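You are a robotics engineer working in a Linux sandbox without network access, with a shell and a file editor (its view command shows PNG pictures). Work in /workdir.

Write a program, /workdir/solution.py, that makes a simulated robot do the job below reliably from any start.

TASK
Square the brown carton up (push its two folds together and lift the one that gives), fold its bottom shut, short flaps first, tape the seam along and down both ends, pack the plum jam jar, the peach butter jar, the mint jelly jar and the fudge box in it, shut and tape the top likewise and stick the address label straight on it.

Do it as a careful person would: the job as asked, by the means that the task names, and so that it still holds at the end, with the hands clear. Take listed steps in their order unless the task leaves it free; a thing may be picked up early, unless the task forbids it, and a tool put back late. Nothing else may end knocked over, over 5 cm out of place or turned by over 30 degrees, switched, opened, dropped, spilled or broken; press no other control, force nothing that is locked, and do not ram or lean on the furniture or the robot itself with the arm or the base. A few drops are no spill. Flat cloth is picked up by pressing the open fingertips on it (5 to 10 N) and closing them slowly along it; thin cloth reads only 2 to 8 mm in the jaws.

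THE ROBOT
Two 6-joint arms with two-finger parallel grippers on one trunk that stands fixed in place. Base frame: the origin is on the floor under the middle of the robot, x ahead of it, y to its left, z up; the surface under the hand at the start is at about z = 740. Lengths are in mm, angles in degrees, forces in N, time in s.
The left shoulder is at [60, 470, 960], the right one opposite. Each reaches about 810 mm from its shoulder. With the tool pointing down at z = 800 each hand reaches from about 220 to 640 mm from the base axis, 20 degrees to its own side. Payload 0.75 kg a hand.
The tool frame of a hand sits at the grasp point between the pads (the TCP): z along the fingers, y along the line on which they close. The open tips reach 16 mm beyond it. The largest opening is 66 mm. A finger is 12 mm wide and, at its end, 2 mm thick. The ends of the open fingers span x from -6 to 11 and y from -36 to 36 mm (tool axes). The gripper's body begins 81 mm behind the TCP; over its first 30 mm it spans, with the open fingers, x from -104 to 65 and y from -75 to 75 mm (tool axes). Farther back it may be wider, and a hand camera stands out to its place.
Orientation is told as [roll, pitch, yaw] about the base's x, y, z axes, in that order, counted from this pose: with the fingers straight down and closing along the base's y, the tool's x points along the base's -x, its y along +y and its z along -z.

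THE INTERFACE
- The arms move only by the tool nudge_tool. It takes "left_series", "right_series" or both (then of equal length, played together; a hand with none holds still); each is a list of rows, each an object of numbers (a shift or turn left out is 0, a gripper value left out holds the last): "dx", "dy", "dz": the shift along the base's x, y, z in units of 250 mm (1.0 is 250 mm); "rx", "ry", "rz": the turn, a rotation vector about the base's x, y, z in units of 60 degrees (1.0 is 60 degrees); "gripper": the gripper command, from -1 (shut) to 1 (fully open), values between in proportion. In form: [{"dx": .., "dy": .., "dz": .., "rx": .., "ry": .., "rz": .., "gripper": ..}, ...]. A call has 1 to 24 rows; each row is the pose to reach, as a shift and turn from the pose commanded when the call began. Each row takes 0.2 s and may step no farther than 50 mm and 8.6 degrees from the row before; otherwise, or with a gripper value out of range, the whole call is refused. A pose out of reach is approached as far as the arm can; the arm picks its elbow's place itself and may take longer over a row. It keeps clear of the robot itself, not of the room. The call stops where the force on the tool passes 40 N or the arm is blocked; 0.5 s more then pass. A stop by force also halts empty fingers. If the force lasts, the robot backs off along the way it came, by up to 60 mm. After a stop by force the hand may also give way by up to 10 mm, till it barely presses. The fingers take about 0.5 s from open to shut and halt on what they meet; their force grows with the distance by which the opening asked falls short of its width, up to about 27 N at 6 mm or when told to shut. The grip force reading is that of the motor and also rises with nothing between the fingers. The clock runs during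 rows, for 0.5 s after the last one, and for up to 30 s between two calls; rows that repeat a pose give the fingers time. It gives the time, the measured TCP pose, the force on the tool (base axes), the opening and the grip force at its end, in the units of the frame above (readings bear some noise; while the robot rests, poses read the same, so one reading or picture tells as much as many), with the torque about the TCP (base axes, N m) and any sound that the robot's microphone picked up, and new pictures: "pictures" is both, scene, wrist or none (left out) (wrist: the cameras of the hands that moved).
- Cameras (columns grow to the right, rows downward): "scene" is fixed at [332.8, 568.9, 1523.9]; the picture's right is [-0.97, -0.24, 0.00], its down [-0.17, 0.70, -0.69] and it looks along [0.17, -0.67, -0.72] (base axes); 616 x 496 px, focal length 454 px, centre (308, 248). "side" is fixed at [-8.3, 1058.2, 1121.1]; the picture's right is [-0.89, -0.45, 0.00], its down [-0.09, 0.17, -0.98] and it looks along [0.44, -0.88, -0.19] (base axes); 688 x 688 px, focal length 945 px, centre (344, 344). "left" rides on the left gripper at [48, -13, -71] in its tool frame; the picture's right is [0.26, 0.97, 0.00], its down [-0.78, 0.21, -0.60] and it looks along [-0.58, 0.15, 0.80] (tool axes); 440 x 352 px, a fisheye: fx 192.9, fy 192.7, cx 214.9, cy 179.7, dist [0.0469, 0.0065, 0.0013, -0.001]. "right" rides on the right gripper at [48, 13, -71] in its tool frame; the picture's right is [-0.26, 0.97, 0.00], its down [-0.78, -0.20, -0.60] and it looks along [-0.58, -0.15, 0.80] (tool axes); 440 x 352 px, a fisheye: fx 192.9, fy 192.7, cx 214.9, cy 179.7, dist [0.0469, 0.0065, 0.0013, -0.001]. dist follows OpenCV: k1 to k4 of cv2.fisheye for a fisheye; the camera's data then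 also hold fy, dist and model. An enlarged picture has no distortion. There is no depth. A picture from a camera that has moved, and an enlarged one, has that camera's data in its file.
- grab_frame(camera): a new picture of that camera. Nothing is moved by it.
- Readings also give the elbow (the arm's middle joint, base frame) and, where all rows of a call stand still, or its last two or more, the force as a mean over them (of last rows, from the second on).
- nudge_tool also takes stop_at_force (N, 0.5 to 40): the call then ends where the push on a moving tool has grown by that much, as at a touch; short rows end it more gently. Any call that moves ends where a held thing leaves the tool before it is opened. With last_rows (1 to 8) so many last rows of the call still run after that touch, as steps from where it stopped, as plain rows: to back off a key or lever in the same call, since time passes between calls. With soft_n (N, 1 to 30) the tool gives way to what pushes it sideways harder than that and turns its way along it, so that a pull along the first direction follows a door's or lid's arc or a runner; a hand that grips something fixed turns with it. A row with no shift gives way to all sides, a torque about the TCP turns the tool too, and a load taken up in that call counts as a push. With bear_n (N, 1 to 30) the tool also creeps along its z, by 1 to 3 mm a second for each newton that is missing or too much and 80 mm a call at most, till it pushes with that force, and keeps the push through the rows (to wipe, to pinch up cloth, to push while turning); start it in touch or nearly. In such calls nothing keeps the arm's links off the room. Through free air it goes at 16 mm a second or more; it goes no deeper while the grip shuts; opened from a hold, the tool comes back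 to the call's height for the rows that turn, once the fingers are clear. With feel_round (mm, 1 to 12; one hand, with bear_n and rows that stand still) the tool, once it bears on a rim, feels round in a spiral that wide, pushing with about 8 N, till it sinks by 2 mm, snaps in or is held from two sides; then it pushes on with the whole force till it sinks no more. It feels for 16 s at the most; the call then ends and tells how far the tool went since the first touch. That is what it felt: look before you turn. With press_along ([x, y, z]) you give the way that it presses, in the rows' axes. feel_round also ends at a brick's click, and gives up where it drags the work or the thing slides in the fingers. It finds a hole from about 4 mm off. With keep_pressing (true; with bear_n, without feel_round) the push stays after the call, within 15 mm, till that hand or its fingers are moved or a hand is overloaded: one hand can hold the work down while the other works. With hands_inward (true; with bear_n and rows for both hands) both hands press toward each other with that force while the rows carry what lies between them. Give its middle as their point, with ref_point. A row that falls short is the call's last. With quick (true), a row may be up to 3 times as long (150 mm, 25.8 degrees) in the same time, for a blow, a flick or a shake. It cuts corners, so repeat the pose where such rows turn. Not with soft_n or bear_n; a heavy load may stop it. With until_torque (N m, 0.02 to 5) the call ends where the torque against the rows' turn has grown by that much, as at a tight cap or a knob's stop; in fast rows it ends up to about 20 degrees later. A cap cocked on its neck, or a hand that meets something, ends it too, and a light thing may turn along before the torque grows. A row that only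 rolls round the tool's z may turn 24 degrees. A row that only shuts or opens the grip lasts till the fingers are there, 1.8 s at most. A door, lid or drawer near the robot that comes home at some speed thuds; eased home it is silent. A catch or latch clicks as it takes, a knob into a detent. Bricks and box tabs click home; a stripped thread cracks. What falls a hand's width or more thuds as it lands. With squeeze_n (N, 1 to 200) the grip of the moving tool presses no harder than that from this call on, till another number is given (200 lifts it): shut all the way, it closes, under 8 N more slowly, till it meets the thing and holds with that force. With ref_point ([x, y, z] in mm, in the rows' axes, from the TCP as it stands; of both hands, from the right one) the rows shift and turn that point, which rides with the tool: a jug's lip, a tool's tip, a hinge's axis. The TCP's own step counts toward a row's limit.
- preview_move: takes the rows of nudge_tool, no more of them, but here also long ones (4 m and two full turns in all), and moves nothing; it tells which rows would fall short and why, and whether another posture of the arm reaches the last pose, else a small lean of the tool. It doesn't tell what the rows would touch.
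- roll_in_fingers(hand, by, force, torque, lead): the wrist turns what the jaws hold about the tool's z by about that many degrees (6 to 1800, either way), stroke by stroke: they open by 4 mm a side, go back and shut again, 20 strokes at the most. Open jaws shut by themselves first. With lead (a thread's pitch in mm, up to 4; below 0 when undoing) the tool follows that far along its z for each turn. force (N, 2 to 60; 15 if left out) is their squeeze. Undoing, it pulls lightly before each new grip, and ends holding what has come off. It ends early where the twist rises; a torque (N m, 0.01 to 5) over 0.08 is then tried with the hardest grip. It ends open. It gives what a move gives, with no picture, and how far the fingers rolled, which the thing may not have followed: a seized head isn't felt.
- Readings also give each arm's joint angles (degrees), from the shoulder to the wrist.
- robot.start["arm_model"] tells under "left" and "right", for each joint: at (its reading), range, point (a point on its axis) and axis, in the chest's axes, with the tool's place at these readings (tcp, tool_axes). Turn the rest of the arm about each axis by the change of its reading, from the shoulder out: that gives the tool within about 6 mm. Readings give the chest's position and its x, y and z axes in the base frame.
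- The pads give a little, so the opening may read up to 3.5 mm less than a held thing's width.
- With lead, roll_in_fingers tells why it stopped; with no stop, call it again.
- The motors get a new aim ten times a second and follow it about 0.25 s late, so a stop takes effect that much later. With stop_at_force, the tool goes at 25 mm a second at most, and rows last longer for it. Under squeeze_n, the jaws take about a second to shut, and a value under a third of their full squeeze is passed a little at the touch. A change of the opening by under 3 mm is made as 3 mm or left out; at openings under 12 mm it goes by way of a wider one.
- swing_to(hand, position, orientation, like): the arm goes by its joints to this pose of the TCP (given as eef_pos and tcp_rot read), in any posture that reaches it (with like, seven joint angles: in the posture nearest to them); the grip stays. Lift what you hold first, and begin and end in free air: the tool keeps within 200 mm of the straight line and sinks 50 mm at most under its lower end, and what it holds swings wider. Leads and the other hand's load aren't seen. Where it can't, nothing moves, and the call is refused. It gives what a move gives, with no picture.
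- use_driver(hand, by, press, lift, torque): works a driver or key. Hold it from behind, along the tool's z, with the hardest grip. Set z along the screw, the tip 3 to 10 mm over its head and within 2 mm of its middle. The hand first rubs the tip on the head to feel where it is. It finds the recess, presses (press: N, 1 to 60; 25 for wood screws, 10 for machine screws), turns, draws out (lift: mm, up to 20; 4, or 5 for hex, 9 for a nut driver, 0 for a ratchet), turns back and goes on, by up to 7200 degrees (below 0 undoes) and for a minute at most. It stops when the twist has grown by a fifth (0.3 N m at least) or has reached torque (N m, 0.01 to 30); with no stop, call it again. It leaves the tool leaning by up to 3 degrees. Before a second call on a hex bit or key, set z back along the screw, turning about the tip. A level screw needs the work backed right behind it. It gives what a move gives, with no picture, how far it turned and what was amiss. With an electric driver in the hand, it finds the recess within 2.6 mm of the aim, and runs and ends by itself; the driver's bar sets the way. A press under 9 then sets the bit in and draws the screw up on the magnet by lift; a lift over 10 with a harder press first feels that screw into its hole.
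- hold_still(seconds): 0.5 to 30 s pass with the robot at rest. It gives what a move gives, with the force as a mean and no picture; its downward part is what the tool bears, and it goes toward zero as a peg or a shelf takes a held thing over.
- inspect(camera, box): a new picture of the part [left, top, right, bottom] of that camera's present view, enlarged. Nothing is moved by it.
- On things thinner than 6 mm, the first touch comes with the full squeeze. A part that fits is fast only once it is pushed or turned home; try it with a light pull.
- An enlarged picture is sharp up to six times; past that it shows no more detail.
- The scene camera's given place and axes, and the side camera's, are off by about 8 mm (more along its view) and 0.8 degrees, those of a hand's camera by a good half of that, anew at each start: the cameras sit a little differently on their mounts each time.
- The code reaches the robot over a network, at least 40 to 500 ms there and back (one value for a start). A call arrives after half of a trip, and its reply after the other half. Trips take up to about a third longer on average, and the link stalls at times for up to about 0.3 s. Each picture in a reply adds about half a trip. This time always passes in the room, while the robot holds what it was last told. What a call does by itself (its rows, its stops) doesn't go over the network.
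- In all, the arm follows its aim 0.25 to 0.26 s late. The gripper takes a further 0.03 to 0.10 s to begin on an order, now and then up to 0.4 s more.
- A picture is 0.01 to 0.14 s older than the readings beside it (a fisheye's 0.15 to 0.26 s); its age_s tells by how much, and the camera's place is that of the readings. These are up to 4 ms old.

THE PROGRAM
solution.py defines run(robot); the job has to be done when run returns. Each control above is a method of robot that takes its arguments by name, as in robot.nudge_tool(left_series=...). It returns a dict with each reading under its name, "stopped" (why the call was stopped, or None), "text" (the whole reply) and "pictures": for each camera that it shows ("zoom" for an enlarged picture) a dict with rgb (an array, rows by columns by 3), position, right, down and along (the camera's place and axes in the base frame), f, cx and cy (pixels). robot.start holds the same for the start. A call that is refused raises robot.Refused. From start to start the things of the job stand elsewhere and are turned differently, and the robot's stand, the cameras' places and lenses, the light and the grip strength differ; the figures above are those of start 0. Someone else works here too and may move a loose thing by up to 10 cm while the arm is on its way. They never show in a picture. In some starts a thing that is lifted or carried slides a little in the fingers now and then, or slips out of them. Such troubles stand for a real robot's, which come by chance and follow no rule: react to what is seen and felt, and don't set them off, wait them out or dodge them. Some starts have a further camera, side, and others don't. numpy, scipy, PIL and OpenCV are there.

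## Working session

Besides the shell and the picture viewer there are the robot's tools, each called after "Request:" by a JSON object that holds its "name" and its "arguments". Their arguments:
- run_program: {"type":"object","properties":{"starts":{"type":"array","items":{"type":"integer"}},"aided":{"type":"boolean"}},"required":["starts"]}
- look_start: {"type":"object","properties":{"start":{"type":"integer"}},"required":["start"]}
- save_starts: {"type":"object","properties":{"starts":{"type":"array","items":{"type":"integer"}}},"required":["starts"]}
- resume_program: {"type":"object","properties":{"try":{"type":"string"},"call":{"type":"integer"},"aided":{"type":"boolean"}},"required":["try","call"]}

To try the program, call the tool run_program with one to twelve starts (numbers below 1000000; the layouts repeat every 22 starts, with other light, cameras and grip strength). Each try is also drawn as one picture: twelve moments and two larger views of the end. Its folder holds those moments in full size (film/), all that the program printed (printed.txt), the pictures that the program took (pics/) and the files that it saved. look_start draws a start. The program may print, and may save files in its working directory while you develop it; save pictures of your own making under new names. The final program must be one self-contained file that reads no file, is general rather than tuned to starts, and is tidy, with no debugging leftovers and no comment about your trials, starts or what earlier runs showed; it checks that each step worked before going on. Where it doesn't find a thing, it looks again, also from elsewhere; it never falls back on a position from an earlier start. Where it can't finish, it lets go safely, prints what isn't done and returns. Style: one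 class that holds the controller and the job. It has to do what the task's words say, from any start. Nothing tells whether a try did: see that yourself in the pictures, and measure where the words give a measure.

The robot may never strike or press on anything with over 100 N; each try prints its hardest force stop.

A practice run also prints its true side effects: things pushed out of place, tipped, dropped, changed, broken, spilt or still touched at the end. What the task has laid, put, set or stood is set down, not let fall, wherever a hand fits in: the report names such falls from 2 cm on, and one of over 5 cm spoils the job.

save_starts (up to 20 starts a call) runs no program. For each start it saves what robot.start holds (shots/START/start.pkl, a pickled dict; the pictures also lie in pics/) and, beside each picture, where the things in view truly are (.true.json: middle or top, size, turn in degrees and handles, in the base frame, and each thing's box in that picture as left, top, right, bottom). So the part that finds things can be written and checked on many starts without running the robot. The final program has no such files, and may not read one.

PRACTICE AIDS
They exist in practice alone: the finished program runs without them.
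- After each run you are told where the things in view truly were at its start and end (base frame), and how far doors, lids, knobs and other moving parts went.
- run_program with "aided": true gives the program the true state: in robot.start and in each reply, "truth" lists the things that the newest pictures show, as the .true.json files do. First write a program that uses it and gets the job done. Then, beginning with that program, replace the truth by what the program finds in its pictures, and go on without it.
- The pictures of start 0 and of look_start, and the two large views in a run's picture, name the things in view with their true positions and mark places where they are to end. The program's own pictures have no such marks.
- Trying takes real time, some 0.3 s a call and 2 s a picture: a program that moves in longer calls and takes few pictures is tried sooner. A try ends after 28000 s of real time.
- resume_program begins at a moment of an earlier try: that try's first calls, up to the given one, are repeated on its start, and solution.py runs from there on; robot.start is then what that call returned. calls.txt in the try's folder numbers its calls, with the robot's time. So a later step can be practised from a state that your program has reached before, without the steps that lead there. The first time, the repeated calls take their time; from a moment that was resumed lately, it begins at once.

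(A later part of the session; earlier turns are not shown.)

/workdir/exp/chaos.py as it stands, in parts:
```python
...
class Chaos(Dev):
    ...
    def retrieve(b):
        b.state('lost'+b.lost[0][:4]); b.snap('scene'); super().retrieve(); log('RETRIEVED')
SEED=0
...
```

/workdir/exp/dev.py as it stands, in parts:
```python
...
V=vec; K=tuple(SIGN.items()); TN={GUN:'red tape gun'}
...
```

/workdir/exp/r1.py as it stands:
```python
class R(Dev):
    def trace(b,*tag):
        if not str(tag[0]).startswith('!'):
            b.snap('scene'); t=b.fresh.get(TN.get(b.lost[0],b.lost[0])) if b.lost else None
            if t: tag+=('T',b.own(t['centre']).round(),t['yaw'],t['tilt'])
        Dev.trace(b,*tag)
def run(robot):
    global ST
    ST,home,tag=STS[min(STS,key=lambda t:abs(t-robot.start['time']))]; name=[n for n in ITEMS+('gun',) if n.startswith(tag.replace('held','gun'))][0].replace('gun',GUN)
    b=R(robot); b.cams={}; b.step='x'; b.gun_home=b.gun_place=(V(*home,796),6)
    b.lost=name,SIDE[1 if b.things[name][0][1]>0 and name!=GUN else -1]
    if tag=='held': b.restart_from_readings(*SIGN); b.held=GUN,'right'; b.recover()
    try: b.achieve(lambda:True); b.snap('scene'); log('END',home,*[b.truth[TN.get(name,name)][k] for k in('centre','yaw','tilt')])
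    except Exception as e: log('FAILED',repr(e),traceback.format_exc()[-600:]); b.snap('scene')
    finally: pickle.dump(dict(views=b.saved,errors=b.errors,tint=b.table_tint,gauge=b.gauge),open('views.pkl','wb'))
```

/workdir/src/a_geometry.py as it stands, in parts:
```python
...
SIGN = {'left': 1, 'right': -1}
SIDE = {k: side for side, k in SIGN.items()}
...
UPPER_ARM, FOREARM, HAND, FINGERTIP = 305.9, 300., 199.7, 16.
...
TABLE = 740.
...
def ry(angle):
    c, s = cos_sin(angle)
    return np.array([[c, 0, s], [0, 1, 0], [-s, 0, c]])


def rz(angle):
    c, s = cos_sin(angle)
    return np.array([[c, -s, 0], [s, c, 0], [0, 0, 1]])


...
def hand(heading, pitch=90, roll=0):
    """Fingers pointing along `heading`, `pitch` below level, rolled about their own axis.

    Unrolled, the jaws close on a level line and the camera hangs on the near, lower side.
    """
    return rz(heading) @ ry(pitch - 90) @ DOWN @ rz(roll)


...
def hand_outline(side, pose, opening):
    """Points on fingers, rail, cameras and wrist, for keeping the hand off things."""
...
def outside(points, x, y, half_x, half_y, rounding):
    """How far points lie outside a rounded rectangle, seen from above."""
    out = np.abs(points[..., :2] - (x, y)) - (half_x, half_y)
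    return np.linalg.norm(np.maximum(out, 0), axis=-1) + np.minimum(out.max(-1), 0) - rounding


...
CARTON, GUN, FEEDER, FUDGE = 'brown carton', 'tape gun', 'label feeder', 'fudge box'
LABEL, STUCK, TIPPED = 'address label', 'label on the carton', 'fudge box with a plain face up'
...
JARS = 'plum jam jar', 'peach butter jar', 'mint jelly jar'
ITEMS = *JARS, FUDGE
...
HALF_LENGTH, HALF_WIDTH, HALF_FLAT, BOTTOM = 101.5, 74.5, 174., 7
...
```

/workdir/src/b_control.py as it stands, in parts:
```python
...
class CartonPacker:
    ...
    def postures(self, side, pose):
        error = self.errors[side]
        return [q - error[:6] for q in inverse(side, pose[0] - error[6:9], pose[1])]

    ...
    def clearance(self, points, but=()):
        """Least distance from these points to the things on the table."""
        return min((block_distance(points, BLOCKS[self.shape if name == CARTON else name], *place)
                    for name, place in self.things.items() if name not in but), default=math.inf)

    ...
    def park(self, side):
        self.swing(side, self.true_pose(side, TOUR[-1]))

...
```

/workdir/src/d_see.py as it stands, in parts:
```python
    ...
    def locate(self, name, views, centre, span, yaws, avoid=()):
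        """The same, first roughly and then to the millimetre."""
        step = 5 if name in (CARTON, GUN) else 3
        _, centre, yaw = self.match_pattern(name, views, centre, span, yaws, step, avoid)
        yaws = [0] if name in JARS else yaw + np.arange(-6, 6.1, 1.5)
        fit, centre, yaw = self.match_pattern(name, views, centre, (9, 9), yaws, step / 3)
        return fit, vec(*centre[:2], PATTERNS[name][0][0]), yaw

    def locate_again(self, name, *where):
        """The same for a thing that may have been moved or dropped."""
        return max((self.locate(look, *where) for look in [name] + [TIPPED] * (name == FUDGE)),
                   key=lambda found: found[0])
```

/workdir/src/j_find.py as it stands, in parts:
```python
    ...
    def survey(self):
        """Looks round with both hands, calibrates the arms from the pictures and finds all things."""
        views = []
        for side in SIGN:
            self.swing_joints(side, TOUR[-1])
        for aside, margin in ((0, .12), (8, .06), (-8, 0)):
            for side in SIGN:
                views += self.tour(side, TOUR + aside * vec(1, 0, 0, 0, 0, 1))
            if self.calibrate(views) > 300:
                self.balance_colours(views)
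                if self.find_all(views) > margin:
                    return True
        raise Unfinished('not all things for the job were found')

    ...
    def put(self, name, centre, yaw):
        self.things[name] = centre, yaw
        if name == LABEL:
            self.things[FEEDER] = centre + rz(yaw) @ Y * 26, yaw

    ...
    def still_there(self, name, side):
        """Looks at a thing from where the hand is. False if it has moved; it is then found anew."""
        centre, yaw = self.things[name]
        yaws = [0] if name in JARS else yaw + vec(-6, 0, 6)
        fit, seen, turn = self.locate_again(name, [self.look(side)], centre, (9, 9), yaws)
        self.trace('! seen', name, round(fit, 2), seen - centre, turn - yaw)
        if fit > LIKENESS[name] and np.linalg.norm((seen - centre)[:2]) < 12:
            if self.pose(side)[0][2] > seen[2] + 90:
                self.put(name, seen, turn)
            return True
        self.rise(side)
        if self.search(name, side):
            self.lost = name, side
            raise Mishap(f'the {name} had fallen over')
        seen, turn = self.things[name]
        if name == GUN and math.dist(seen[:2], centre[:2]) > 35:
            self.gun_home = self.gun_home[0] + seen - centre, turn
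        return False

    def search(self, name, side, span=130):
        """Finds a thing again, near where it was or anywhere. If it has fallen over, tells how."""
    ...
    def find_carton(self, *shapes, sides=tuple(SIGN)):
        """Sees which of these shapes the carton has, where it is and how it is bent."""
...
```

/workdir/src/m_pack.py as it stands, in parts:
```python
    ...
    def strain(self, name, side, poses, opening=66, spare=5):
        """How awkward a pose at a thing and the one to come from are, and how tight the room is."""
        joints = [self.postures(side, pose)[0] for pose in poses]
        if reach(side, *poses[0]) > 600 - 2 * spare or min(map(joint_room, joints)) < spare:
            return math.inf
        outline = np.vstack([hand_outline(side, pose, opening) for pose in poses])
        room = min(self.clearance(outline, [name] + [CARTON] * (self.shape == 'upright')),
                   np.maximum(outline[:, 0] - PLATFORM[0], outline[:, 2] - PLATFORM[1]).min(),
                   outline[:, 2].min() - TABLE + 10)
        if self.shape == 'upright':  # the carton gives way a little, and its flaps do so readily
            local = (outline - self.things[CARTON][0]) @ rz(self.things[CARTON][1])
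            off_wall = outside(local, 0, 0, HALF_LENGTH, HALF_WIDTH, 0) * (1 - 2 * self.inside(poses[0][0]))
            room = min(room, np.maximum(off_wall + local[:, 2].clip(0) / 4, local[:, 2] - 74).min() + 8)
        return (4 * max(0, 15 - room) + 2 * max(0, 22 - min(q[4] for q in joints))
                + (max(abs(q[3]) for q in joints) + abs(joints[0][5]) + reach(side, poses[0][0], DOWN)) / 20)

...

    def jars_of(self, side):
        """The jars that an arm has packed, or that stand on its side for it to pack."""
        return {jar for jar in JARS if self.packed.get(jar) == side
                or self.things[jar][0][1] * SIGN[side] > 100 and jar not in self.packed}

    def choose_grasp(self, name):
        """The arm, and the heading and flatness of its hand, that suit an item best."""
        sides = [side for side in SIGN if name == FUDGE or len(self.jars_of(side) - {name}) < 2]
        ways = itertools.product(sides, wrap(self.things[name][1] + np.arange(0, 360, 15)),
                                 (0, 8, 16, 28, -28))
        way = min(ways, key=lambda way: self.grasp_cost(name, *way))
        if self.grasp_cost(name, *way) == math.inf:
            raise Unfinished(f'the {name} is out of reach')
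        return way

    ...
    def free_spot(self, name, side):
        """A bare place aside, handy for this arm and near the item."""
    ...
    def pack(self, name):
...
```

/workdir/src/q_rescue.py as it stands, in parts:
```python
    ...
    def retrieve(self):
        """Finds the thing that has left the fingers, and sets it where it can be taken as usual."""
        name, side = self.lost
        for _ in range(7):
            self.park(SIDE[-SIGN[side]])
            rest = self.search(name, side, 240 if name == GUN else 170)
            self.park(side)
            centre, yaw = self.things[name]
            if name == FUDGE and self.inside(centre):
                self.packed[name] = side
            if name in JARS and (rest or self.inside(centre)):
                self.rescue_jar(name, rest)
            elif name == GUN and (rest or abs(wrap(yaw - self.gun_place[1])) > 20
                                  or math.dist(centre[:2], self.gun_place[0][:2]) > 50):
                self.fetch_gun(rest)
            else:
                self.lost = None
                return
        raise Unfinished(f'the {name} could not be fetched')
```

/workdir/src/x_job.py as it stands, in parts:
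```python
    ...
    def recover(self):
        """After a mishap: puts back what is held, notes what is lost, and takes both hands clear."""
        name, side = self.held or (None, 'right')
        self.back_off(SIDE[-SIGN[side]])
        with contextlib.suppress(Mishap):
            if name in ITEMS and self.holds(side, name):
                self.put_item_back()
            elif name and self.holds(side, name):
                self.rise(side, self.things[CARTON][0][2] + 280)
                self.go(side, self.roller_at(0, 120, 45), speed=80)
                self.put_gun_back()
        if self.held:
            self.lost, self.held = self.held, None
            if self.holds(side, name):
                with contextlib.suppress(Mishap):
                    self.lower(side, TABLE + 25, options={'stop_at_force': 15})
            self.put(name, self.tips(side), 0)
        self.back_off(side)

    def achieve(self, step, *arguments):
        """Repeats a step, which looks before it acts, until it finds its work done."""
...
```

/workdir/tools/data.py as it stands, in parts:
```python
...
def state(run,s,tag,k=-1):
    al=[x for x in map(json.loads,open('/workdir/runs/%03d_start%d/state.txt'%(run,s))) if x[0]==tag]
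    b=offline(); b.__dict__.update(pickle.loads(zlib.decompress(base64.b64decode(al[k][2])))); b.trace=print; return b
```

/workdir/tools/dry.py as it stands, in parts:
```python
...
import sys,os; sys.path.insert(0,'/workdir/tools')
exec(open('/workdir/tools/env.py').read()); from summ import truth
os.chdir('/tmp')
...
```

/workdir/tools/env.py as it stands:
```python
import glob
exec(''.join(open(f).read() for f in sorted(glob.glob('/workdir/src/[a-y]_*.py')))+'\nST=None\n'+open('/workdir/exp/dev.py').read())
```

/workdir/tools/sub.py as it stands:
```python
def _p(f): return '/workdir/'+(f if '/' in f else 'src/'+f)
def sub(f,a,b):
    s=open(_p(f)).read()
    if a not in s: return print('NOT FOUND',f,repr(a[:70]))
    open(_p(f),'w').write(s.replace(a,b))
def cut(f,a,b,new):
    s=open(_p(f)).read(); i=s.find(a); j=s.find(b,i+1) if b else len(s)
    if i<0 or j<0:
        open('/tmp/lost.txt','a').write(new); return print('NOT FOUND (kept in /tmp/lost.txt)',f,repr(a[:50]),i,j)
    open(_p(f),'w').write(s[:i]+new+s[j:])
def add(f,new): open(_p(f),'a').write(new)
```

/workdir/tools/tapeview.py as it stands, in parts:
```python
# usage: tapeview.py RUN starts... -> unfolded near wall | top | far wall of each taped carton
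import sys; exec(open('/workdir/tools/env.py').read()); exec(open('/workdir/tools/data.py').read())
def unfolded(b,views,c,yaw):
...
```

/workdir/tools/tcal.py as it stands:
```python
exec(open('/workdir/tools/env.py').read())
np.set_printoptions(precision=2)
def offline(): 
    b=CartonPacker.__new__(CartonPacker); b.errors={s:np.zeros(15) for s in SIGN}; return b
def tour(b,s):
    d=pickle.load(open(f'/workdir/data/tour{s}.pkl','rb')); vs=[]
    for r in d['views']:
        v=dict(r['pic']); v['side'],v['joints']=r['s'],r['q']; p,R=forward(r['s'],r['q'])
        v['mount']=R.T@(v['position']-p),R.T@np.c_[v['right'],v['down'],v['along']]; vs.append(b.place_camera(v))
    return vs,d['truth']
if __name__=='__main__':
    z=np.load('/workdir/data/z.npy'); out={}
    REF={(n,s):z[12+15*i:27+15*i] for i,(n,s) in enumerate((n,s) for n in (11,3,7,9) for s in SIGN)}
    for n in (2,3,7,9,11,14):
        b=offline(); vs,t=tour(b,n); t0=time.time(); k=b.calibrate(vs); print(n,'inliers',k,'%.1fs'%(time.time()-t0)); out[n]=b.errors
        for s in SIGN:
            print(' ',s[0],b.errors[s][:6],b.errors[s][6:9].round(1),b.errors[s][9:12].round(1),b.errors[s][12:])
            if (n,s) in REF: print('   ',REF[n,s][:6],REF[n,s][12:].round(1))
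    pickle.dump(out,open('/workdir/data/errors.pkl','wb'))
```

```bash
cd /workdir && cat > /tmp/e.py <<'P'
exec(open('/workdir/tools/sub.py').read())
cut('d_see.py',"        return max((self.locate(look",None,'''        finds = [self.locate(name, *where)]
        if name == FUDGE:
            fit, *place = self.locate(TIPPED, *where)
            finds.append((fit - .08, *place))
        return max(finds, key=lambda find: find[0])
''')
sub('exp/r1.py',"name=[n for n in ITEMS+('gun',) if n.startswith(tag.replace('held','gun'))][0].replace('gun',GUN)","name=[n for n in ITEMS+('gun',) if n.startswith(tag.replace('held','gun').replace('lost','').replace('tape','gun'))][0].replace('gun',GUN)")
sub('exp/r1.py',"    b.lost=name,","    if not tag.startswith('lost'): b.lost=name,")
sub('exp/r1.py',"try: b.achieve(lambda:True);","try: b.achieve((lambda:b.pack(name)) if tag.startswith('lost') and name!=GUN else lambda:True); b.seen_at=None; b.shape=='upright' and b.find_carton('upright');")
P
python3 /tmp/e.py; ./rs 107/210:lostplum 107/212:lostpeac 107/216:lostpeac 107/217:lostpeac 107/215:lostplum 107/211:lostplum 107/204:lostfudg 107/213:lostfudg 107/218:lostplum; for s in 210 212 216 217 215; do grep -c lost runs/107_start$s/state.txt; done; cut -c1-24 runs/107_start217/state.txt | tr '\n' ' '
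```

```text
210:lostplum 463; 212:lostpeac 617; 216:lostpeac 472; 217:lostpeac 578; 215:lostplum 537; 211:lostplum 378; 204:lostfudg 563; 213:lostfudg 737; 218:lostplum 524; 6
7
6
7
5
["survey", 122.9, "eJyMt ["lane", 179.0, "eJyMtwd ["open", 268.8, "eJyMlwd ["stand", 298.8, "eJyMtw ["short", 338.1, "eJyMtw ["bottom", 528.8, "eJyMt ["tip1", 570.0, "eJyMtwd ["tip2", 606.4, "eJyMtwd ["lostplum", 645.5, "eJy ["plum", 731.4, "eJyMtwd ["lostpeac", 794.0, "eJy ["lostpeac", 826.3, "eJy ["lostpeac", 860.4, "eJy ["lostpeac", 902.8, "eJy ["lostpeac", 933.3, "eJy ["lostpeac", 973.4, "eJy 
```

```bash
cd /workdir && python3 - <<'P'
exec(open('/workdir/tools/sub.py').read())
sub('./rs',"    s,tag=a.split(':');","    a,_,k=a.partition('+'); s,tag=a.split(':');")
sub('./rs',"if x[0]==tag][-1]; C=","if x[0]==tag][int(k or 0)]; C=")
P
./rs 107/210:lostplum 107/212:lostpeac 107/216:lostpeac 107/217:lostpeac 107/215:lostplum 107/211:lostplum 107/204:lostfudg 107/213:lostfudg 107/218:lostplum+-1
```

```text
210:lostplum 368; 212:lostpeac 516; 216:lostpeac 382; 217:lostpeac 458; 215:lostplum 368; 211:lostplum 378; 204:lostfudg 563; 213:lostfudg 737; 218:lostplum 524; 
```

Request:
{"name": "resume_program", "arguments": {"try": "107_start210", "call": 368, "aided": true}}

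```text
start 210: the program ran to its end; ended at 761 s after 73 calls; force stops 0; side effects: none; picture: runs/108_start210/film.png
truly, at the start (base frame, mm): brown carton middle [443.0, 7.0, 742.0], turned -71.0 degrees; plum jam jar middle [650.0, -94.0, 773.0], turned -150.0 degrees; brown carton inside top [404.0, -7.0, 816.0], turned -71.0 degrees; peach butter jar middle [694.0, 172.0, 773.0], turned -123.0 degrees; mint jelly jar middle [748.0, -460.0, 773.0], turned -147.0 degrees; fudge box middle [527.0, -538.0, 760.0], turned -96.0 degrees; address label middle [458.0, 337.0, 815.0], turned -96.0 degrees; brown carton back bottom flap middle [412.0, -158.0, 751.0], turned to 0.0 degrees (shut 90.0, open 0.0); brown carton left bottom flap middle [358.0, 6.0, 748.0], turned to 0.0 degrees (shut 90.0, open 0.0); brown carton left wall middle [434.0, 33.0, 748.0], turned to 2.0 degrees (shut 90.0, open 0.0); brown carton front bottom flap middle [363.0, -21.0, 742.0], turned to 0.0 degrees (shut 90.0, open 0.0); brown carton back wall middle [492.0, -129.0, 751.0], turned to 178.0 degrees (shut 90.0, open 0.0); brown carton left top flap middle [511.0, 60.0, 748.0], turned to 0.0 degrees (shut 90.0, open 0.0); brown carton front top flap middle [524.0, 36.0, 742.0], turned to 0.0 degrees (shut 90.0, open 0.0); label feeder middle [484.0, 335.0, 777.0], turned -96.0 degrees; red tape gun middle [489.0, -363.0, 769.0], turned 6.0 degrees
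truly, at the end (base frame, mm): brown carton middle [395.0, -86.0, 790.0], turned 157.0 degrees; plum jam jar middle [382.0, 43.0, 782.0], turned 7.0 degrees; brown carton inside top [424.0, -17.0, 748.0], turned 157.0 degrees; peach butter jar middle [694.0, 172.0, 773.0], turned -123.0 degrees; mint jelly jar middle [748.0, -460.0, 773.0], turned -147.0 degrees; fudge box middle [527.0, -538.0, 760.0], turned -96.0 degrees; address label middle [458.0, 337.0, 815.0], turned -96.0 degrees; brown carton front top flap middle [395.0, -86.0, 875.0], turned to -0.6 degrees (shut 90.0, open 0.0); brown carton right top flap middle [330.0, 22.0, 871.0], turned to -0.0 degrees (shut 90.0, open 0.0); brown carton back top flap middle [452.0, 52.0, 875.0], turned to 0.3 degrees (shut 90.0, open 0.0); brown carton left top flap middle [517.0, -56.0, 871.0], turned to 0.4 degrees (shut 90.0, open 0.0); brown carton right wall middle [330.0, 22.0, 790.0], turned to 89.5 degrees (shut 90.0, open 0.0); brown carton back wall middle [452.0, 52.0, 790.0], turned to 90.5 degrees (shut 90.0, open 0.0); brown carton left wall middle [518.0, -56.0, 790.0], turned to 89.5 degrees (shut 90.0, open 0.0); brown carton front bottom flap middle [410.0, -52.0, 742.0], turned to 90.6 degrees (shut 90.0, open 0.0); brown carton right bottom flap middle [364.0, 8.0, 747.0], turned to 91.8 degrees (shut 90.0, open 0.0)
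truly, parts that move: brown carton back bottom flap turns from 90 (shut) to 0 (open) degrees: 0 at the start, 0 to 90.5 on the way, 89.8 at the end; brown carton left bottom flap turns from 90 (shut) to 0 (open) degrees: 0 at the start, 0 to 159.3 on the way, 94.2 at the end; brown carton left wall turns from 90 (shut) to 0 (open) degrees: 2 at the start, 2 to 135 on the way, 89.5 at the end; brown carton front bottom flap turns from 90 (shut) to 0 (open) degrees: 0 at the start, 0 to 90.8 on the way, 90.6 at the end; brown carton back wall turns from 90 (shut) to 0 (open) degrees: 178 at the start, 45 to 178 on the way, 90.5 at the end; brown carton left top flap turns from 90 (shut) to 0 (open) degrees: 0 at the start, 0 to 0.4 on the way, 0.4 at the end; brown carton front top flap turns from 90 (shut) to 0 (open) degrees: 0 at the start, -0.7 to 6.2 on the way, -0.6 at the end; brown carton back top flap turns from 90 (shut) to 0 (open) degrees: 0 at the start, -0.5 to 2.9 on the way, 0.3 at the end
```

Request:
{"name": "resume_program", "arguments": {"try": "107_start216", "call": 382, "aided": true}}

```text
start 216: the program ran to its end; ended at 685 s after 87 calls; force stops 1, the hardest at 40 N; side effects: none; picture: runs/109_start216/film.png
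truly, at the start (base frame, mm): brown carton middle [369.0, -97.0, 742.0], turned -62.0 degrees; plum jam jar middle [616.0, -104.0, 773.0], turned -114.0 degrees; brown carton inside top [332.0, -117.0, 816.0], turned -62.0 degrees; peach butter jar middle [512.0, 355.0, 773.0], turned 9.0 degrees; mint jelly jar middle [433.0, -595.0, 773.0], turned 84.0 degrees; fudge box middle [649.0, -278.0, 760.0], turned 35.0 degrees; address label middle [453.0, 209.0, 815.0], turned -119.0 degrees; label feeder middle [476.0, 196.0, 777.0], turned -119.0 degrees; brown carton left top flap middle [428.0, -35.0, 748.0], turned to 0.0 degrees (shut 90.0, open 0.0); brown carton left wall middle [356.0, -73.0, 748.0], turned to 2.0 degrees (shut 90.0, open 0.0); brown carton back bottom flap middle [363.0, -265.0, 751.0], turned to 0.0 degrees (shut 90.0, open 0.0); brown carton front top flap middle [444.0, -57.0, 742.0], turned to 0.0 degrees (shut 90.0, open 0.0); brown carton back wall middle [438.0, -225.0, 751.0], turned to 178.0 degrees (shut 90.0, open 0.0); red tape gun middle [439.0, -413.0, 769.0], turned 6.0 degrees; brown carton left bottom flap middle [285.0, -111.0, 748.0], turned to 0.0 degrees (shut 90.0, open 0.0); brown carton back top flap middle [513.0, -185.0, 751.0], turned to 0.0 degrees (shut 90.0, open 0.0)
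truly, at the end (base frame, mm): brown carton middle [394.0, -98.0, 790.0], turned 165.0 degrees; plum jam jar middle [361.0, 30.0, 780.0], turned -57.0 degrees; brown carton inside top [414.0, -27.0, 748.0], turned 165.0 degrees; peach butter jar middle [598.0, -564.0, 773.0], turned 148.0 degrees; mint jelly jar middle [433.0, -595.0, 773.0], turned 84.0 degrees; fudge box middle [649.0, -278.0, 760.0], turned 35.0 degrees; address label middle [453.0, 217.0, 815.0], turned -124.0 degrees; brown carton front top flap middle [394.0, -98.0, 875.0], turned to 1.5 degrees (shut 90.0, open 0.0); brown carton right top flap middle [314.0, 1.0, 871.0], turned to -0.0 degrees (shut 90.0, open 0.0); brown carton back top flap middle [430.0, 46.0, 875.0], turned to -0.1 degrees (shut 90.0, open 0.0); brown carton left top flap middle [510.0, -53.0, 871.0], turned to 0.1 degrees (shut 90.0, open 0.0); brown carton right wall middle [314.0, 1.0, 790.0], turned to 88.4 degrees (shut 90.0, open 0.0); brown carton back wall middle [430.0, 46.0, 790.0], turned to 91.6 degrees (shut 90.0, open 0.0); label feeder middle [475.0, 203.0, 777.0], turned -124.0 degrees; brown carton right bottom flap middle [350.0, -8.0, 746.0], turned to 90.0 degrees (shut 90.0, open 0.0); brown carton back bottom flap middle [420.0, 10.0, 742.0], turned to 90.0 degrees (shut 90.0, open 0.0)
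truly, parts that move: brown carton left top flap turns from 90 (shut) to 0 (open) degrees: 0 at the start, 0 to 0.1 on the way, 0.1 at the end; brown carton left wall turns from 90 (shut) to 0 (open) degrees: 2 at the start, 2 to 135 on the way, 88.4 at the end; brown carton back bottom flap turns from 90 (shut) to 0 (open) degrees: 0 at the start, -0.1 to 90.5 on the way, 90 at the end; brown carton front top flap turns from 90 (shut) to 0 (open) degrees: 0 at the start, -0.7 to 3 on the way, 1.5 at the end; brown carton back wall turns from 90 (shut) to 0 (open) degrees: 178 at the start, 45 to 178 on the way, 91.6 at the end; brown carton left bottom flap turns from 90 (shut) to 0 (open) degrees: 0 at the start, 0 to 163.8 on the way, 93.4 at the end; brown carton back top flap turns from 90 (shut) to 0 (open) degrees: 0 at the start, -0.4 to 3.8 on the way, -0.1 at the end; brown carton front bottom flap turns from 90 (shut) to 0 (open) degrees: 0 at the start, 0 to 91 on the way, 90.3 at the end
```

Request:
{"name": "resume_program", "arguments": {"try": "107_start215", "call": 368, "aided": true}}

```text
start 215: the program ran to its end; ended at 936 s after 199 calls; force stops 0; side effects: parcel plum was dropped, not set down; picture: runs/110_start215/film.png
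truly, at the start (base frame, mm): brown carton middle [416.0, -11.0, 742.0], turned -99.0 degrees; plum jam jar middle [640.0, 378.0, 773.0], turned 106.0 degrees; brown carton inside top [374.0, -4.0, 816.0], turned -99.0 degrees; peach butter jar middle [503.0, 162.0, 773.0], turned 83.0 degrees; mint jelly jar middle [651.0, -199.0, 773.0], turned 123.0 degrees; fudge box middle [685.0, -422.0, 760.0], turned 43.0 degrees; address label middle [403.0, 290.0, 815.0], turned -95.0 degrees; label feeder middle [429.0, 288.0, 777.0], turned -95.0 degrees; brown carton left bottom flap middle [340.0, 29.0, 748.0], turned to 0.0 degrees (shut 90.0, open 0.0); brown carton front bottom flap middle [332.0, 3.0, 742.0], turned to 0.0 degrees (shut 90.0, open 0.0); brown carton left wall middle [420.0, 16.0, 748.0], turned to 2.0 degrees (shut 90.0, open 0.0); brown carton left top flap middle [500.0, 3.0, 748.0], turned to 0.0 degrees (shut 90.0, open 0.0); brown carton front top flap middle [499.0, -25.0, 742.0], turned to 0.0 degrees (shut 90.0, open 0.0); red tape gun middle [439.0, -363.0, 769.0], turned 6.0 degrees; brown carton back bottom flap middle [308.0, -140.0, 751.0], turned to 0.0 degrees (shut 90.0, open 0.0); brown carton back wall middle [392.0, -154.0, 751.0], turned to 178.0 degrees (shut 90.0, open 0.0)
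truly, at the end (base frame, mm): brown carton middle [332.0, -128.0, 790.0], turned 144.0 degrees; plum jam jar middle [394.0, 63.0, 766.0], turned 5.0 degrees; brown carton inside top [376.0, -68.0, 748.0], turned 144.0 degrees; peach butter jar middle [580.0, 277.0, 773.0], turned -171.0 degrees; mint jelly jar middle [651.0, -199.0, 773.0], turned 123.0 degrees; fudge box middle [685.0, -422.0, 760.0], turned 43.0 degrees; address label middle [420.0, 299.0, 815.0], turned -89.0 degrees; brown carton back top flap middle [418.0, -7.0, 875.0], turned to 1.1 degrees (shut 90.0, open 0.0); brown carton right top flap middle [293.0, -7.0, 871.0], turned to 0.0 degrees (shut 90.0, open 0.0); label feeder middle [446.0, 299.0, 777.0], turned -89.0 degrees; brown carton back wall middle [418.0, -7.0, 790.0], turned to 91.0 degrees (shut 90.0, open 0.0); brown carton right wall middle [293.0, -7.0, 790.0], turned to 89.0 degrees (shut 90.0, open 0.0); brown carton left top flap middle [457.0, -127.0, 871.0], turned to 0.2 degrees (shut 90.0, open 0.0); brown carton back bottom flap middle [396.0, -36.0, 742.0], turned to 90.8 degrees (shut 90.0, open 0.0); brown carton right bottom flap middle [323.0, -28.0, 752.0], turned to 99.8 degrees (shut 90.0, open 0.0); brown carton front top flap middle [332.0, -128.0, 875.0], turned to 0.0 degrees (shut 90.0, open 0.0)
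truly, parts that move: brown carton left bottom flap turns from 90 (shut) to 0 (open) degrees: 0 at the start, -0.9 to 172 on the way, 105.7 at the end; brown carton front bottom flap turns from 90 (shut) to 0 (open) degrees: 0 at the start, 0 to 91.3 on the way, 91.1 at the end; brown carton left wall turns from 90 (shut) to 0 (open) degrees: 2 at the start, 2 to 135 on the way, 89 at the end; brown carton left top flap turns from 90 (shut) to 0 (open) degrees: 0 at the start, 0 to 0.2 on the way, 0.2 at the end; brown carton front top flap turns from 90 (shut) to 0 (open) degrees: 0 at the start, 0 to 1.9 on the way, 0 at the end; brown carton back bottom flap turns from 90 (shut) to 0 (open) degrees: 0 at the start, -0.1 to 90.8 on the way, 90.8 at the end; brown carton back wall turns from 90 (shut) to 0 (open) degrees: 178 at the start, 45 to 178 on the way, 91 at the end; brown carton right top flap turns from 90 (shut) to 0 (open) degrees: -0 at the start, -0 to -0 on the way, 0 at the end
```

Request:
{"name": "resume_program", "arguments": {"try": "107_start211", "call": 378, "aided": true}}

```text
start 211: the program ran to its end; ended at 949 s after 140 calls; force stops 0; side effects: none; picture: runs/111_start211/film.png
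truly, at the start (base frame, mm): brown carton middle [501.0, 161.0, 742.0], turned -92.0 degrees; plum jam jar middle [507.0, 366.0, 773.0], turned -42.0 degrees; brown carton inside top [459.0, 162.0, 816.0], turned -92.0 degrees; peach butter jar middle [634.0, 317.0, 773.0], turned -69.0 degrees; mint jelly jar middle [664.0, -345.0, 773.0], turned -157.0 degrees; fudge box middle [563.0, -383.0, 760.0], turned 175.0 degrees; address label middle [365.0, 430.0, 815.0], turned -90.0 degrees; brown carton back bottom flap middle [412.0, 19.0, 751.0], turned to 0.0 degrees (shut 90.0, open 0.0); brown carton back wall middle [497.0, 16.0, 751.0], turned to 178.0 degrees (shut 90.0, open 0.0); red tape gun middle [439.0, -213.0, 769.0], turned 6.0 degrees; brown carton front bottom flap middle [416.0, 163.0, 742.0], turned to 0.0 degrees (shut 90.0, open 0.0); brown carton left bottom flap middle [421.0, 191.0, 748.0], turned to 0.0 degrees (shut 90.0, open 0.0); brown carton back top flap middle [582.0, 13.0, 751.0], turned to 0.0 degrees (shut 90.0, open 0.0); label feeder middle [391.0, 430.0, 777.0], turned -90.0 degrees; brown carton left wall middle [502.0, 188.0, 748.0], turned to 2.0 degrees (shut 90.0, open 0.0); brown carton front top flap middle [586.0, 158.0, 742.0], turned to 0.0 degrees (shut 90.0, open 0.0)
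truly, at the end (base frame, mm): brown carton middle [371.0, -90.0, 790.0], turned 158.0 degrees; plum jam jar middle [333.0, -34.0, 782.0], turned 105.0 degrees; brown carton inside top [398.0, -21.0, 748.0], turned 158.0 degrees; peach butter jar middle [606.0, 550.0, 773.0], turned -82.0 degrees; mint jelly jar middle [664.0, -345.0, 773.0], turned -157.0 degrees; fudge box middle [563.0, -383.0, 760.0], turned 175.0 degrees; address label middle [365.0, 430.0, 815.0], turned -90.0 degrees; brown carton front top flap middle [371.0, -90.0, 875.0], turned to -0.1 degrees (shut 90.0, open 0.0); brown carton right top flap middle [304.0, 17.0, 871.0], turned to 0.0 degrees (shut 90.0, open 0.0); brown carton back top flap middle [425.0, 48.0, 875.0], turned to 1.3 degrees (shut 90.0, open 0.0); brown carton left top flap middle [493.0, -58.0, 871.0], turned to 0.1 degrees (shut 90.0, open 0.0); brown carton right wall middle [304.0, 17.0, 790.0], turned to 89.8 degrees (shut 90.0, open 0.0); brown carton back wall middle [426.0, 49.0, 790.0], turned to 90.2 degrees (shut 90.0, open 0.0); brown carton right bottom flap middle [338.0, 4.0, 747.0], turned to 91.9 degrees (shut 90.0, open 0.0); red tape gun middle [441.0, -209.0, 769.0], turned 6.0 degrees; brown carton left wall middle [493.0, -58.0, 790.0], turned to 89.8 degrees (shut 90.0, open 0.0)
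truly, parts that move: brown carton back bottom flap turns from 90 (shut) to 0 (open) degrees: 0 at the start, -0.2 to 90.8 on the way, 90.5 at the end; brown carton back wall turns from 90 (shut) to 0 (open) degrees: 178 at the start, 45 to 178 on the way, 90.2 at the end; brown carton front bottom flap turns from 90 (shut) to 0 (open) degrees: 0 at the start, 0 to 91.2 on the way, 90.5 at the end; brown carton left bottom flap turns from 90 (shut) to 0 (open) degrees: 0 at the start, -0.2 to 164.9 on the way, 95 at the end; brown carton back top flap turns from 90 (shut) to 0 (open) degrees: 0 at the start, -0.7 to 5.8 on the way, 1.3 at the end; brown carton left wall turns from 90 (shut) to 0 (open) degrees: 2 at the start, 2 to 135 on the way, 89.8 at the end; brown carton front top flap turns from 90 (shut) to 0 (open) degrees: 0 at the start, -1.9 to 5.8 on the way, -0.1 at the end; brown carton left top flap turns from 90 (shut) to 0 (open) degrees: 0 at the start, 0 to 0.1 on the way, 0.1 at the end
```

Request:
{"name": "resume_program", "arguments": {"try": "107_start204", "call": 563, "aided": true}}

```text
start 204: the program ran to its end; ended at 940 s after 46 calls; force stops 0; side effects: none; picture: runs/112_start204/film.png
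truly, at the start (base frame, mm): brown carton middle [415.0, 132.0, 742.0], turned -90.0 degrees; plum jam jar middle [279.0, 447.0, 773.0], turned -25.0 degrees; brown carton inside top [373.0, 132.0, 816.0], turned -90.0 degrees; peach butter jar middle [630.0, 157.0, 773.0], turned 79.0 degrees; mint jelly jar middle [593.0, -56.0, 773.0], turned 69.0 degrees; fudge box middle [501.0, -423.0, 760.0], turned -166.0 degrees; address label middle [365.0, 430.0, 815.0], turned -90.0 degrees; brown carton back bottom flap middle [330.0, -12.0, 751.0], turned to 0.0 degrees (shut 90.0, open 0.0); brown carton back wall middle [415.0, -12.0, 751.0], turned to 178.0 degrees (shut 90.0, open 0.0); label feeder middle [391.0, 430.0, 777.0], turned -90.0 degrees; brown carton back top flap middle [500.0, -12.0, 751.0], turned to 0.0 degrees (shut 90.0, open 0.0); red tape gun middle [439.0, -213.0, 769.0], turned 6.0 degrees; brown carton front bottom flap middle [330.0, 132.0, 742.0], turned to 0.0 degrees (shut 90.0, open 0.0); brown carton left wall middle [415.0, 160.0, 748.0], turned to 2.0 degrees (shut 90.0, open 0.0); brown carton left bottom flap middle [334.0, 160.0, 748.0], turned to 0.0 degrees (shut 90.0, open 0.0); brown carton left top flap middle [496.0, 160.0, 748.0], turned to 0.0 degrees (shut 90.0, open 0.0)
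truly, at the end (base frame, mm): brown carton middle [377.0, -74.0, 790.0], turned 156.0 degrees; plum jam jar middle [340.0, -13.0, 780.0], turned 178.0 degrees; brown carton inside top [406.0, -6.0, 748.0], turned 156.0 degrees; peach butter jar middle [444.0, -60.0, 780.0], turned 170.0 degrees; mint jelly jar middle [364.0, 51.0, 780.0], turned 136.0 degrees; fudge box middle [417.0, 9.0, 766.0], turned -112.0 degrees; address label middle [365.0, 430.0, 815.0], turned -90.0 degrees; brown carton front top flap middle [377.0, -73.0, 875.0], turned to 1.1 degrees (shut 90.0, open 0.0); brown carton right top flap middle [311.0, 36.0, 871.0], turned to -0.0 degrees (shut 90.0, open 0.0); brown carton back top flap middle [432.0, 65.0, 875.0], turned to -1.1 degrees (shut 90.0, open 0.0); brown carton left top flap middle [497.0, -45.0, 871.0], turned to 0.1 degrees (shut 90.0, open 0.0); brown carton right wall middle [311.0, 36.0, 790.0], turned to 87.9 degrees (shut 90.0, open 0.0); brown carton back wall middle [432.0, 64.0, 790.0], turned to 92.1 degrees (shut 90.0, open 0.0); red tape gun middle [441.0, -210.0, 769.0], turned 3.0 degrees; brown carton left wall middle [498.0, -46.0, 790.0], turned to 87.9 degrees (shut 90.0, open 0.0); brown carton front bottom flap middle [392.0, -40.0, 742.0], turned to 90.3 degrees (shut 90.0, open 0.0)
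truly, parts that move: brown carton back bottom flap turns from 90 (shut) to 0 (open) degrees: 0 at the start, -0.1 to 90.3 on the way, 90.3 at the end; brown carton back wall turns from 90 (shut) to 0 (open) degrees: 178 at the start, 45 to 178 on the way, 92.1 at the end; brown carton back top flap turns from 90 (shut) to 0 (open) degrees: 0 at the start, -1.1 to 1.9 on the way, -1.1 at the end; brown carton front bottom flap turns from 90 (shut) to 0 (open) degrees: 0 at the start, 0 to 90.7 on the way, 90.3 at the end; brown carton left wall turns from 90 (shut) to 0 (open) degrees: 2 at the start, 2 to 135 on the way, 87.9 at the end; brown carton left bottom flap turns from 90 (shut) to 0 (open) degrees: 0 at the start, -0.4 to 165.2 on the way, 90 at the end; brown carton left top flap turns from 90 (shut) to 0 (open) degrees: 0 at the start, 0 to 0.1 on the way, 0.1 at the end; brown carton front top flap turns from 90 (shut) to 0 (open) degrees: 0 at the start, -0.3 to 5.6 on the way, 1.1 at the end
```

```bash
cd /workdir; for r in 109_start216 110_start215 111_start211; do echo "## $r"; grep -v 'hardest press\|searched\|^err\|! seen' runs/$r/log.txt | sed 's/| [lr] e.*//' | cut -c1-150 | head -32; done
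```

```text
## 109_start216
! rescue right 88.18079216304315 [-0.5 2. -9.8] [ 2.5 -9.4 -2.1] [ 0.2 0. -1. ] [ 600. -560. 740.]
down T [ 599. -561. 773.] 148.0 1 
! far left 605
! park:553 ['stopped in row 3 (left hand): the force on the tool passed its limit at 40 N (the readings are from after the ']
! MISHAP stopped in row 3 (left hand): the force on the tool passed its limit at 40 N (the readings are from after the stop); the commanded pose is no
! singular left
! singular left
! MISHAP the left arm found no free way
! far left 605
! carton upright [412.1 -24.5 -15. -0.6] [ 3. 2. -2. 3.] 0.82
FAILED Unfinished('the peach butter jar is out of reach') ind_carton('upright'); b.snap('scene'); log('END',home,*[b.truth[TN.get(name,name)][k] for k
## 110_start215
! fallen 0.64 lying [418. 69.7 773. ] 90.81605238702599
! rescue left 125.77773673860698 [-5.5 -7.7 -3.2] [-6.7 6.3 -3.8] [-0. -0.6 -0.8] [600. 440. 740.]
! blocked ['left']
! MISHAP the plum jam jar was not gripped
! fallen 0.66 lying [395.8 66. 773. ] 97.09496723957727
! rescue left 172.396937941889 [-4.6 -8.3 -3.2] [-7.4 5.6 -3.8] [-0. -0.6 -0.8] [600. 440. 740.]
! take_hold:2011 ['the left wrist leant on something, up to 8 N']
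! settle:469 ['the left wrist leant on something, up to 20 N']
! settle:469 ['the left wrist leant on something, up to 21 N']
! blocked ['left']
! MISHAP the plum jam jar was not gripped
! fallen 0.6 lying [395.5 66.1 773. ] 97.0526659878467
! rescue left 172.14272024842836 [-4.6 -8.3 -3.2] [-7.4 5.6 -3.8] [-0. -0.6 -0.8] [600. 440. 740.]
! MISHAP stopped in row 9 (left hand): the arm was blocked; the commanded pose is now the measured one
! fallen 0.61 lying [395.8 66.1 773. ] 97.0303226733036
! rescue left 171.87671714415507 [-4.6 -8.3 -3.2] [-7.4 5.6 -3.8] [-0. -0.6 -0.8] [600. 440. 740.]
! blocked ['left']
! MISHAP the plum jam jar was not gripped
! fallen 0.61 lying [396.1 66.3 773. ] 97.22298513778298
! rescue left 170.79787195530852 [-4.6 -8.3 -3.2] [-7.4 5.5 -3.8] [-0. -0.6 -0.8] [600. 440. 740.]
! MISHAP stopped in row 1 (left hand): the arm was blocked (hand on something outside); the commanded pose is now the measured one
! fallen 0.61 lying [395.7 66.3 773. ] 97.15954568629837
! rescue left 171.53498017533124 [-4.6 -8.3 -3.2] [-7.4 5.6 -3.8] [-0. -0.6 -0.8] [600. 440. 740.]
! blocked ['left']
! MISHAP stopped in row 3 (left hand): the arm was blocked (hand on something outside); the commanded pose is now the measured one
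! fallen 0.6 lying [395.9 66.2 773. ] 97.07980789587538
! rescue left 171.44992659005203 [-4.6 -8.3 -3.2] [-7.4 5.6 -3.8] [-0. -0.6 -0.8] [600. 440. 740.]
! MISHAP stopped in row 9 (left hand): the arm was blocked; the commanded pose is now the measured one
FAILED Unfinished('stopped in row 9 (left hand): the arm was blocked; the commanded pose is now the measured one') last): File "solution.py", line 240
## 111_start211
! fallen 0.56 flipped [444.3 85.3 773. ] -71.40189626135663
! rescue left 118.06527349290161 [-3.4 -6.9 -6.4] [-2.9 -5.8 7.7] [ 0.1 0.6 -0.8] [600. 400. 740.]
down T [599. 397. 768.] -16.0 87 
! fallen 0.75 lying [600.3 398.1 766. ] 84.73509061227998
! rescue left 67.44857342180761 [-0.5 -5.3 -8.5] [ 0.8 8.4 -5.3] [ 0.2 0.8 -0.5] [600. 400. 740.]
down T [600. 398. 773.] -82.0 1 
! carton upright [399.1 -15.2 -20.9 0.8] [ 4. -2. -1. 3.] 0.84
picked plum jam jar 15.0 0 
! carry_over:1487 ['stopped in row 5 (left hand): the held thing left the tool; the commanded pose is now the measured one']
! MISHAP stopped in row 5 (left hand): the held thing left the tool; the commanded pose is now the measured one
! carton upright [398.4 -15.1 -21.2 0.6] [ 4. -3. -0. 3.] 0.84
picked plum jam jar 15.0 0 
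! blocked ['left']
in 
down 
! carton upright [398.7 -15.7 -21.2 0.7] [ 4. -2. -1. 3.] 0.81
END (441.6666666666667, -206.66666666666666) [333.0, -34.0, 782.0] 105.0 2
```

```bash
cd /workdir && cat > /tmp/v.py <<'P'
exec(open('/workdir/tools/env.py').read()); exec(open('/workdir/tools/data.py').read())
b=state(107,215,'lostplum',0); name=JARS[0]; b.put(name,V(418.7,69.7,766),90)
def poses(centre, axes, pitch, roll):
    rot = axes @ hand(0, pitch, roll)
    point = centre + axes[:, 2] * 13 - rot[:, 2] * 8
    return (point, rot), (point - 45 * rot[:, 2], rot)
centre=V(417,68,766); side='left'
for hold in itertools.product((24, 32, 40, 50), (0, 180)):
  for a in (150,165,180,195,210):
    take=poses(centre, rz(90) @ ry(90) @ rz(a-180), *hold)
    o=np.vstack([hand_outline(side,p,66) for p in take])
    local = (o - b.things[CARTON][0]) @ rz(b.things[CARTON][1]); w=np.maximum(outside(local, 0, 0, HALF_LENGTH, HALF_WIDTH, 0) + local[:, 2].clip(0) / 4, local[:, 2] - 74)
    if a in(165,180,195): print(hold,a,'%.0f'%b.strain(name,side,take),take[0][1][:,2]*10,'room %.0f'%b.clearance(o,[name,CARTON]),'wall %.0f'%w.min(),local[w.argmin()].round(),b.postures(side,take[0])[0].round())
P
python3 /tmp/v.py
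```

```text
(24, 0) 165 151 [ 2.36 -4.07 -8.82] room 13 wall -20 [-41.  48.  23.] [ 45.  37. 100.  22.  17. 110.]
(24, 0) 180 125 [-0.   -4.07 -9.14] room 15 wall -16 [-77.  59. -20.] [ 41.  41.  90.  29.  37. 108.]
(24, 0) 195 113 [-2.36 -4.07 -8.82] room 13 wall -13 [-55.  62. -70.] [ 38.  47.  77.  33.  56. 111.]
(24, 180) 165 172 [ 2.36 -4.07 -8.82] room 40 wall -26 [-56.  15.  48.] [ 45.  37. 100.  22.  17. -70.]
(24, 180) 180 123 [-0.   -4.07 -9.14] room 40 wall -16 [-25.  29.  58.] [ 41.  41.  90.  29.  37. -72.]
(24, 180) 195 120 [-2.36 -4.07 -8.82] room 36 wall -15 [ 7. 42. 59.] [ 38.  47.  77.  33.  56. -69.]
(32, 0) 165 135 [ 2.19 -5.3  -8.19] room -7 wall -13 [-72.  61. -62.] [ 43.  36. 104.  62.  16.  69.]
(32, 0) 180 115 [-0.   -5.3  -8.48] room -1 wall -14 [-54.  61. -78.] [39. 40. 94. 47. 34. 90.]
(32, 0) 195 128 [-2.19 -5.3  -8.19] room -9 wall -13 [-54.  61. -68.] [ 35.  46.  83.  44.  52. 100.]
(32, 180) 165 156 [ 2.19 -5.3  -8.19] room 29 wall -20 [-65.  32.  54.] [  43.   36.  104.   62.   16. -111.]
(32, 180) 180 115 [-0.   -5.3  -8.48] room 27 wall -14 [-54.  61. -78.] [ 39.  40.  94.  47.  34. -90.]
(32, 180) 195 114 [-2.19 -5.3  -8.19] room 25 wall -13 [-54.  61. -68.] [ 35.  46.  83.  44.  52. -80.]
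(40, 0) 165 161 [ 1.98 -6.43 -7.4 ] room -17 wall -13 [-52.  61. -85.] [ 40.  38. 106.  91.  22.  38.]
(40, 0) 180 164 [-0.   -6.43 -7.66] room -18 wall -14 [-54.  61. -76.] [36. 41. 98. 65. 34. 71.]
(40, 0) 195 167 [-1.98 -6.43 -7.4 ] room -18 wall -14 [-54.  61. -67.] [33. 46. 88. 56. 50. 88.]
(40, 180) 165 119 [ 1.98 -6.43 -7.4 ] room 19 wall -13 [-52.  61. -85.] [  40.   38.  106.   91.   22. -142.]
(40, 180) 180 119 [-0.   -6.43 -7.66] room 18 wall -14 [-54.  61. -76.] [  36.   41.   98.   65.   34. -109.]
(40, 180) 195 116 [-1.98 -6.43 -7.4 ] room 16 wall -14 [-54.  61. -67.] [ 33.  46.  88.  56.  50. -92.]
(50, 0) 165 202 [ 1.66 -7.66 -6.21] room -27 wall -14 [-53.  61. -84.] [ 36.  40. 108. 107.  33.  20.]
(50, 0) 180 204 [-0.   -7.66 -6.43] room -28 wall -14 [-54.  60. -75.] [ 33.  43. 101.  85.  40.  50.]
(50, 0) 195 216 [-1.66 -7.66 -6.21] room -31 wall -14 [-53.  61. -65.] [31. 47. 93. 73. 51. 72.]
(50, 180) 165 122 [ 1.66 -7.66 -6.21] room 11 wall -14 [-53.  61. -84.] [  36.   40.  108.  107.   33. -160.]
(50, 180) 180 121 [-0.   -7.66 -6.43] room 10 wall -14 [-54.  60. -75.] [  33.   43.  101.   85.   40. -130.]
(50, 180) 195 118 [-1.66 -7.66 -6.21] room 9 wall -14 [-53.  61. -65.] [  31.   47.   93.   73.   51. -108.]
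```

```bash
cd /workdir && cat > /tmp/e.py <<'P'
exec(open('/workdir/tools/sub.py').read())
sub('m_pack.py',"                   outline[:, 2].min() - TABLE + 10)","                   outline[:, 2].min() - TABLE + 10, (poses[0][0] - poses[0][1][:, 2] * HAND)[2] - TABLE - 105)")
sub('m_pack.py','''    def jars_of(self, side):
        """The jars that an arm has packed, or that stand on its side for it to pack."""
        return {jar for jar in JARS if self.packed.get(jar) == side
                or self.things[jar][0][1] * SIGN[side] > 100 and jar not in self.packed}
''','''    def has_slot(self, side, name):
        """Whether an arm has room for an item, besides the jars it has packed or has on its side."""
        return name == FUDGE or 2 > sum(
            self.packed[jar] == side if jar in self.packed else self.things[jar][0][1] * SIGN[side] > 100
            for jar in JARS if jar != name)
''')
sub('m_pack.py',"if name == FUDGE or len(self.jars_of(side) - {name}) < 2]","if self.has_slot(side, name)]")
sub('q_rescue.py',"""        for side in SIGN:
            spot = self.free_spot(name, side)
""","""        for side in filter(lambda side: self.has_slot(side, name), SIGN):
            spot = self.free_spot(name, side)
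""")
cut('q_rescue.py',"        name, side = self.lost\n","            centre, yaw = self.things[name]\n",'''        name = self.lost
        if self.shape == 'upright':
            self.find_carton('upright')
        for _ in range(7):
            side = 'left' if self.things[name][0][1] > 100 * (name == GUN) else 'right'
            self.park(SIDE[-SIGN[side]])
            rest = self.search(name, side, 240 if name == GUN else 170)
            self.park(side)
''')
sub('x_job.py',"self.lost, self.held = self.held, None","self.lost, self.held = name, None")
sub('j_find.py',"self.lost = name, side","self.lost = name")
sub('exp/chaos.py',"b.lost[0][:4]","b.lost[:4]")
sub('exp/r1.py',"TN.get(b.lost[0],b.lost[0])","TN.get(b.lost,b.lost)")
sub('exp/r1.py',"if not tag.startswith('lost'): b.lost=name,SIDE[1 if b.things[name][0][1]>0 and name!=GUN else -1]","b.lost=name")
P
python3 /tmp/e.py; grep -n 'jars_of\|self.lost' src/*.py; ./rs 107/212:lostpeac 107/216:lostpeac 107/217:lostpeac 107/215:lostplum 107/213:lostfudg 107/218:lostplum+-1
```

```text
src/b_control.py:25:        self.flat_place = self.swept = self.gun_grip = self.held = self.lost = self.taped = None
src/j_find.py:84:            self.lost = name
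src/q_rescue.py:162:        name = self.lost
src/q_rescue.py:179:                self.lost = None
src/x_job.py:16:            self.lost, self.held = name, None
src/x_job.py:28:                if self.lost:
212:lostpeac 516; 216:lostpeac 382; 217:lostpeac 458; 215:lostplum 368; 213:lostfudg 737; 218:lostplum 524; 
```

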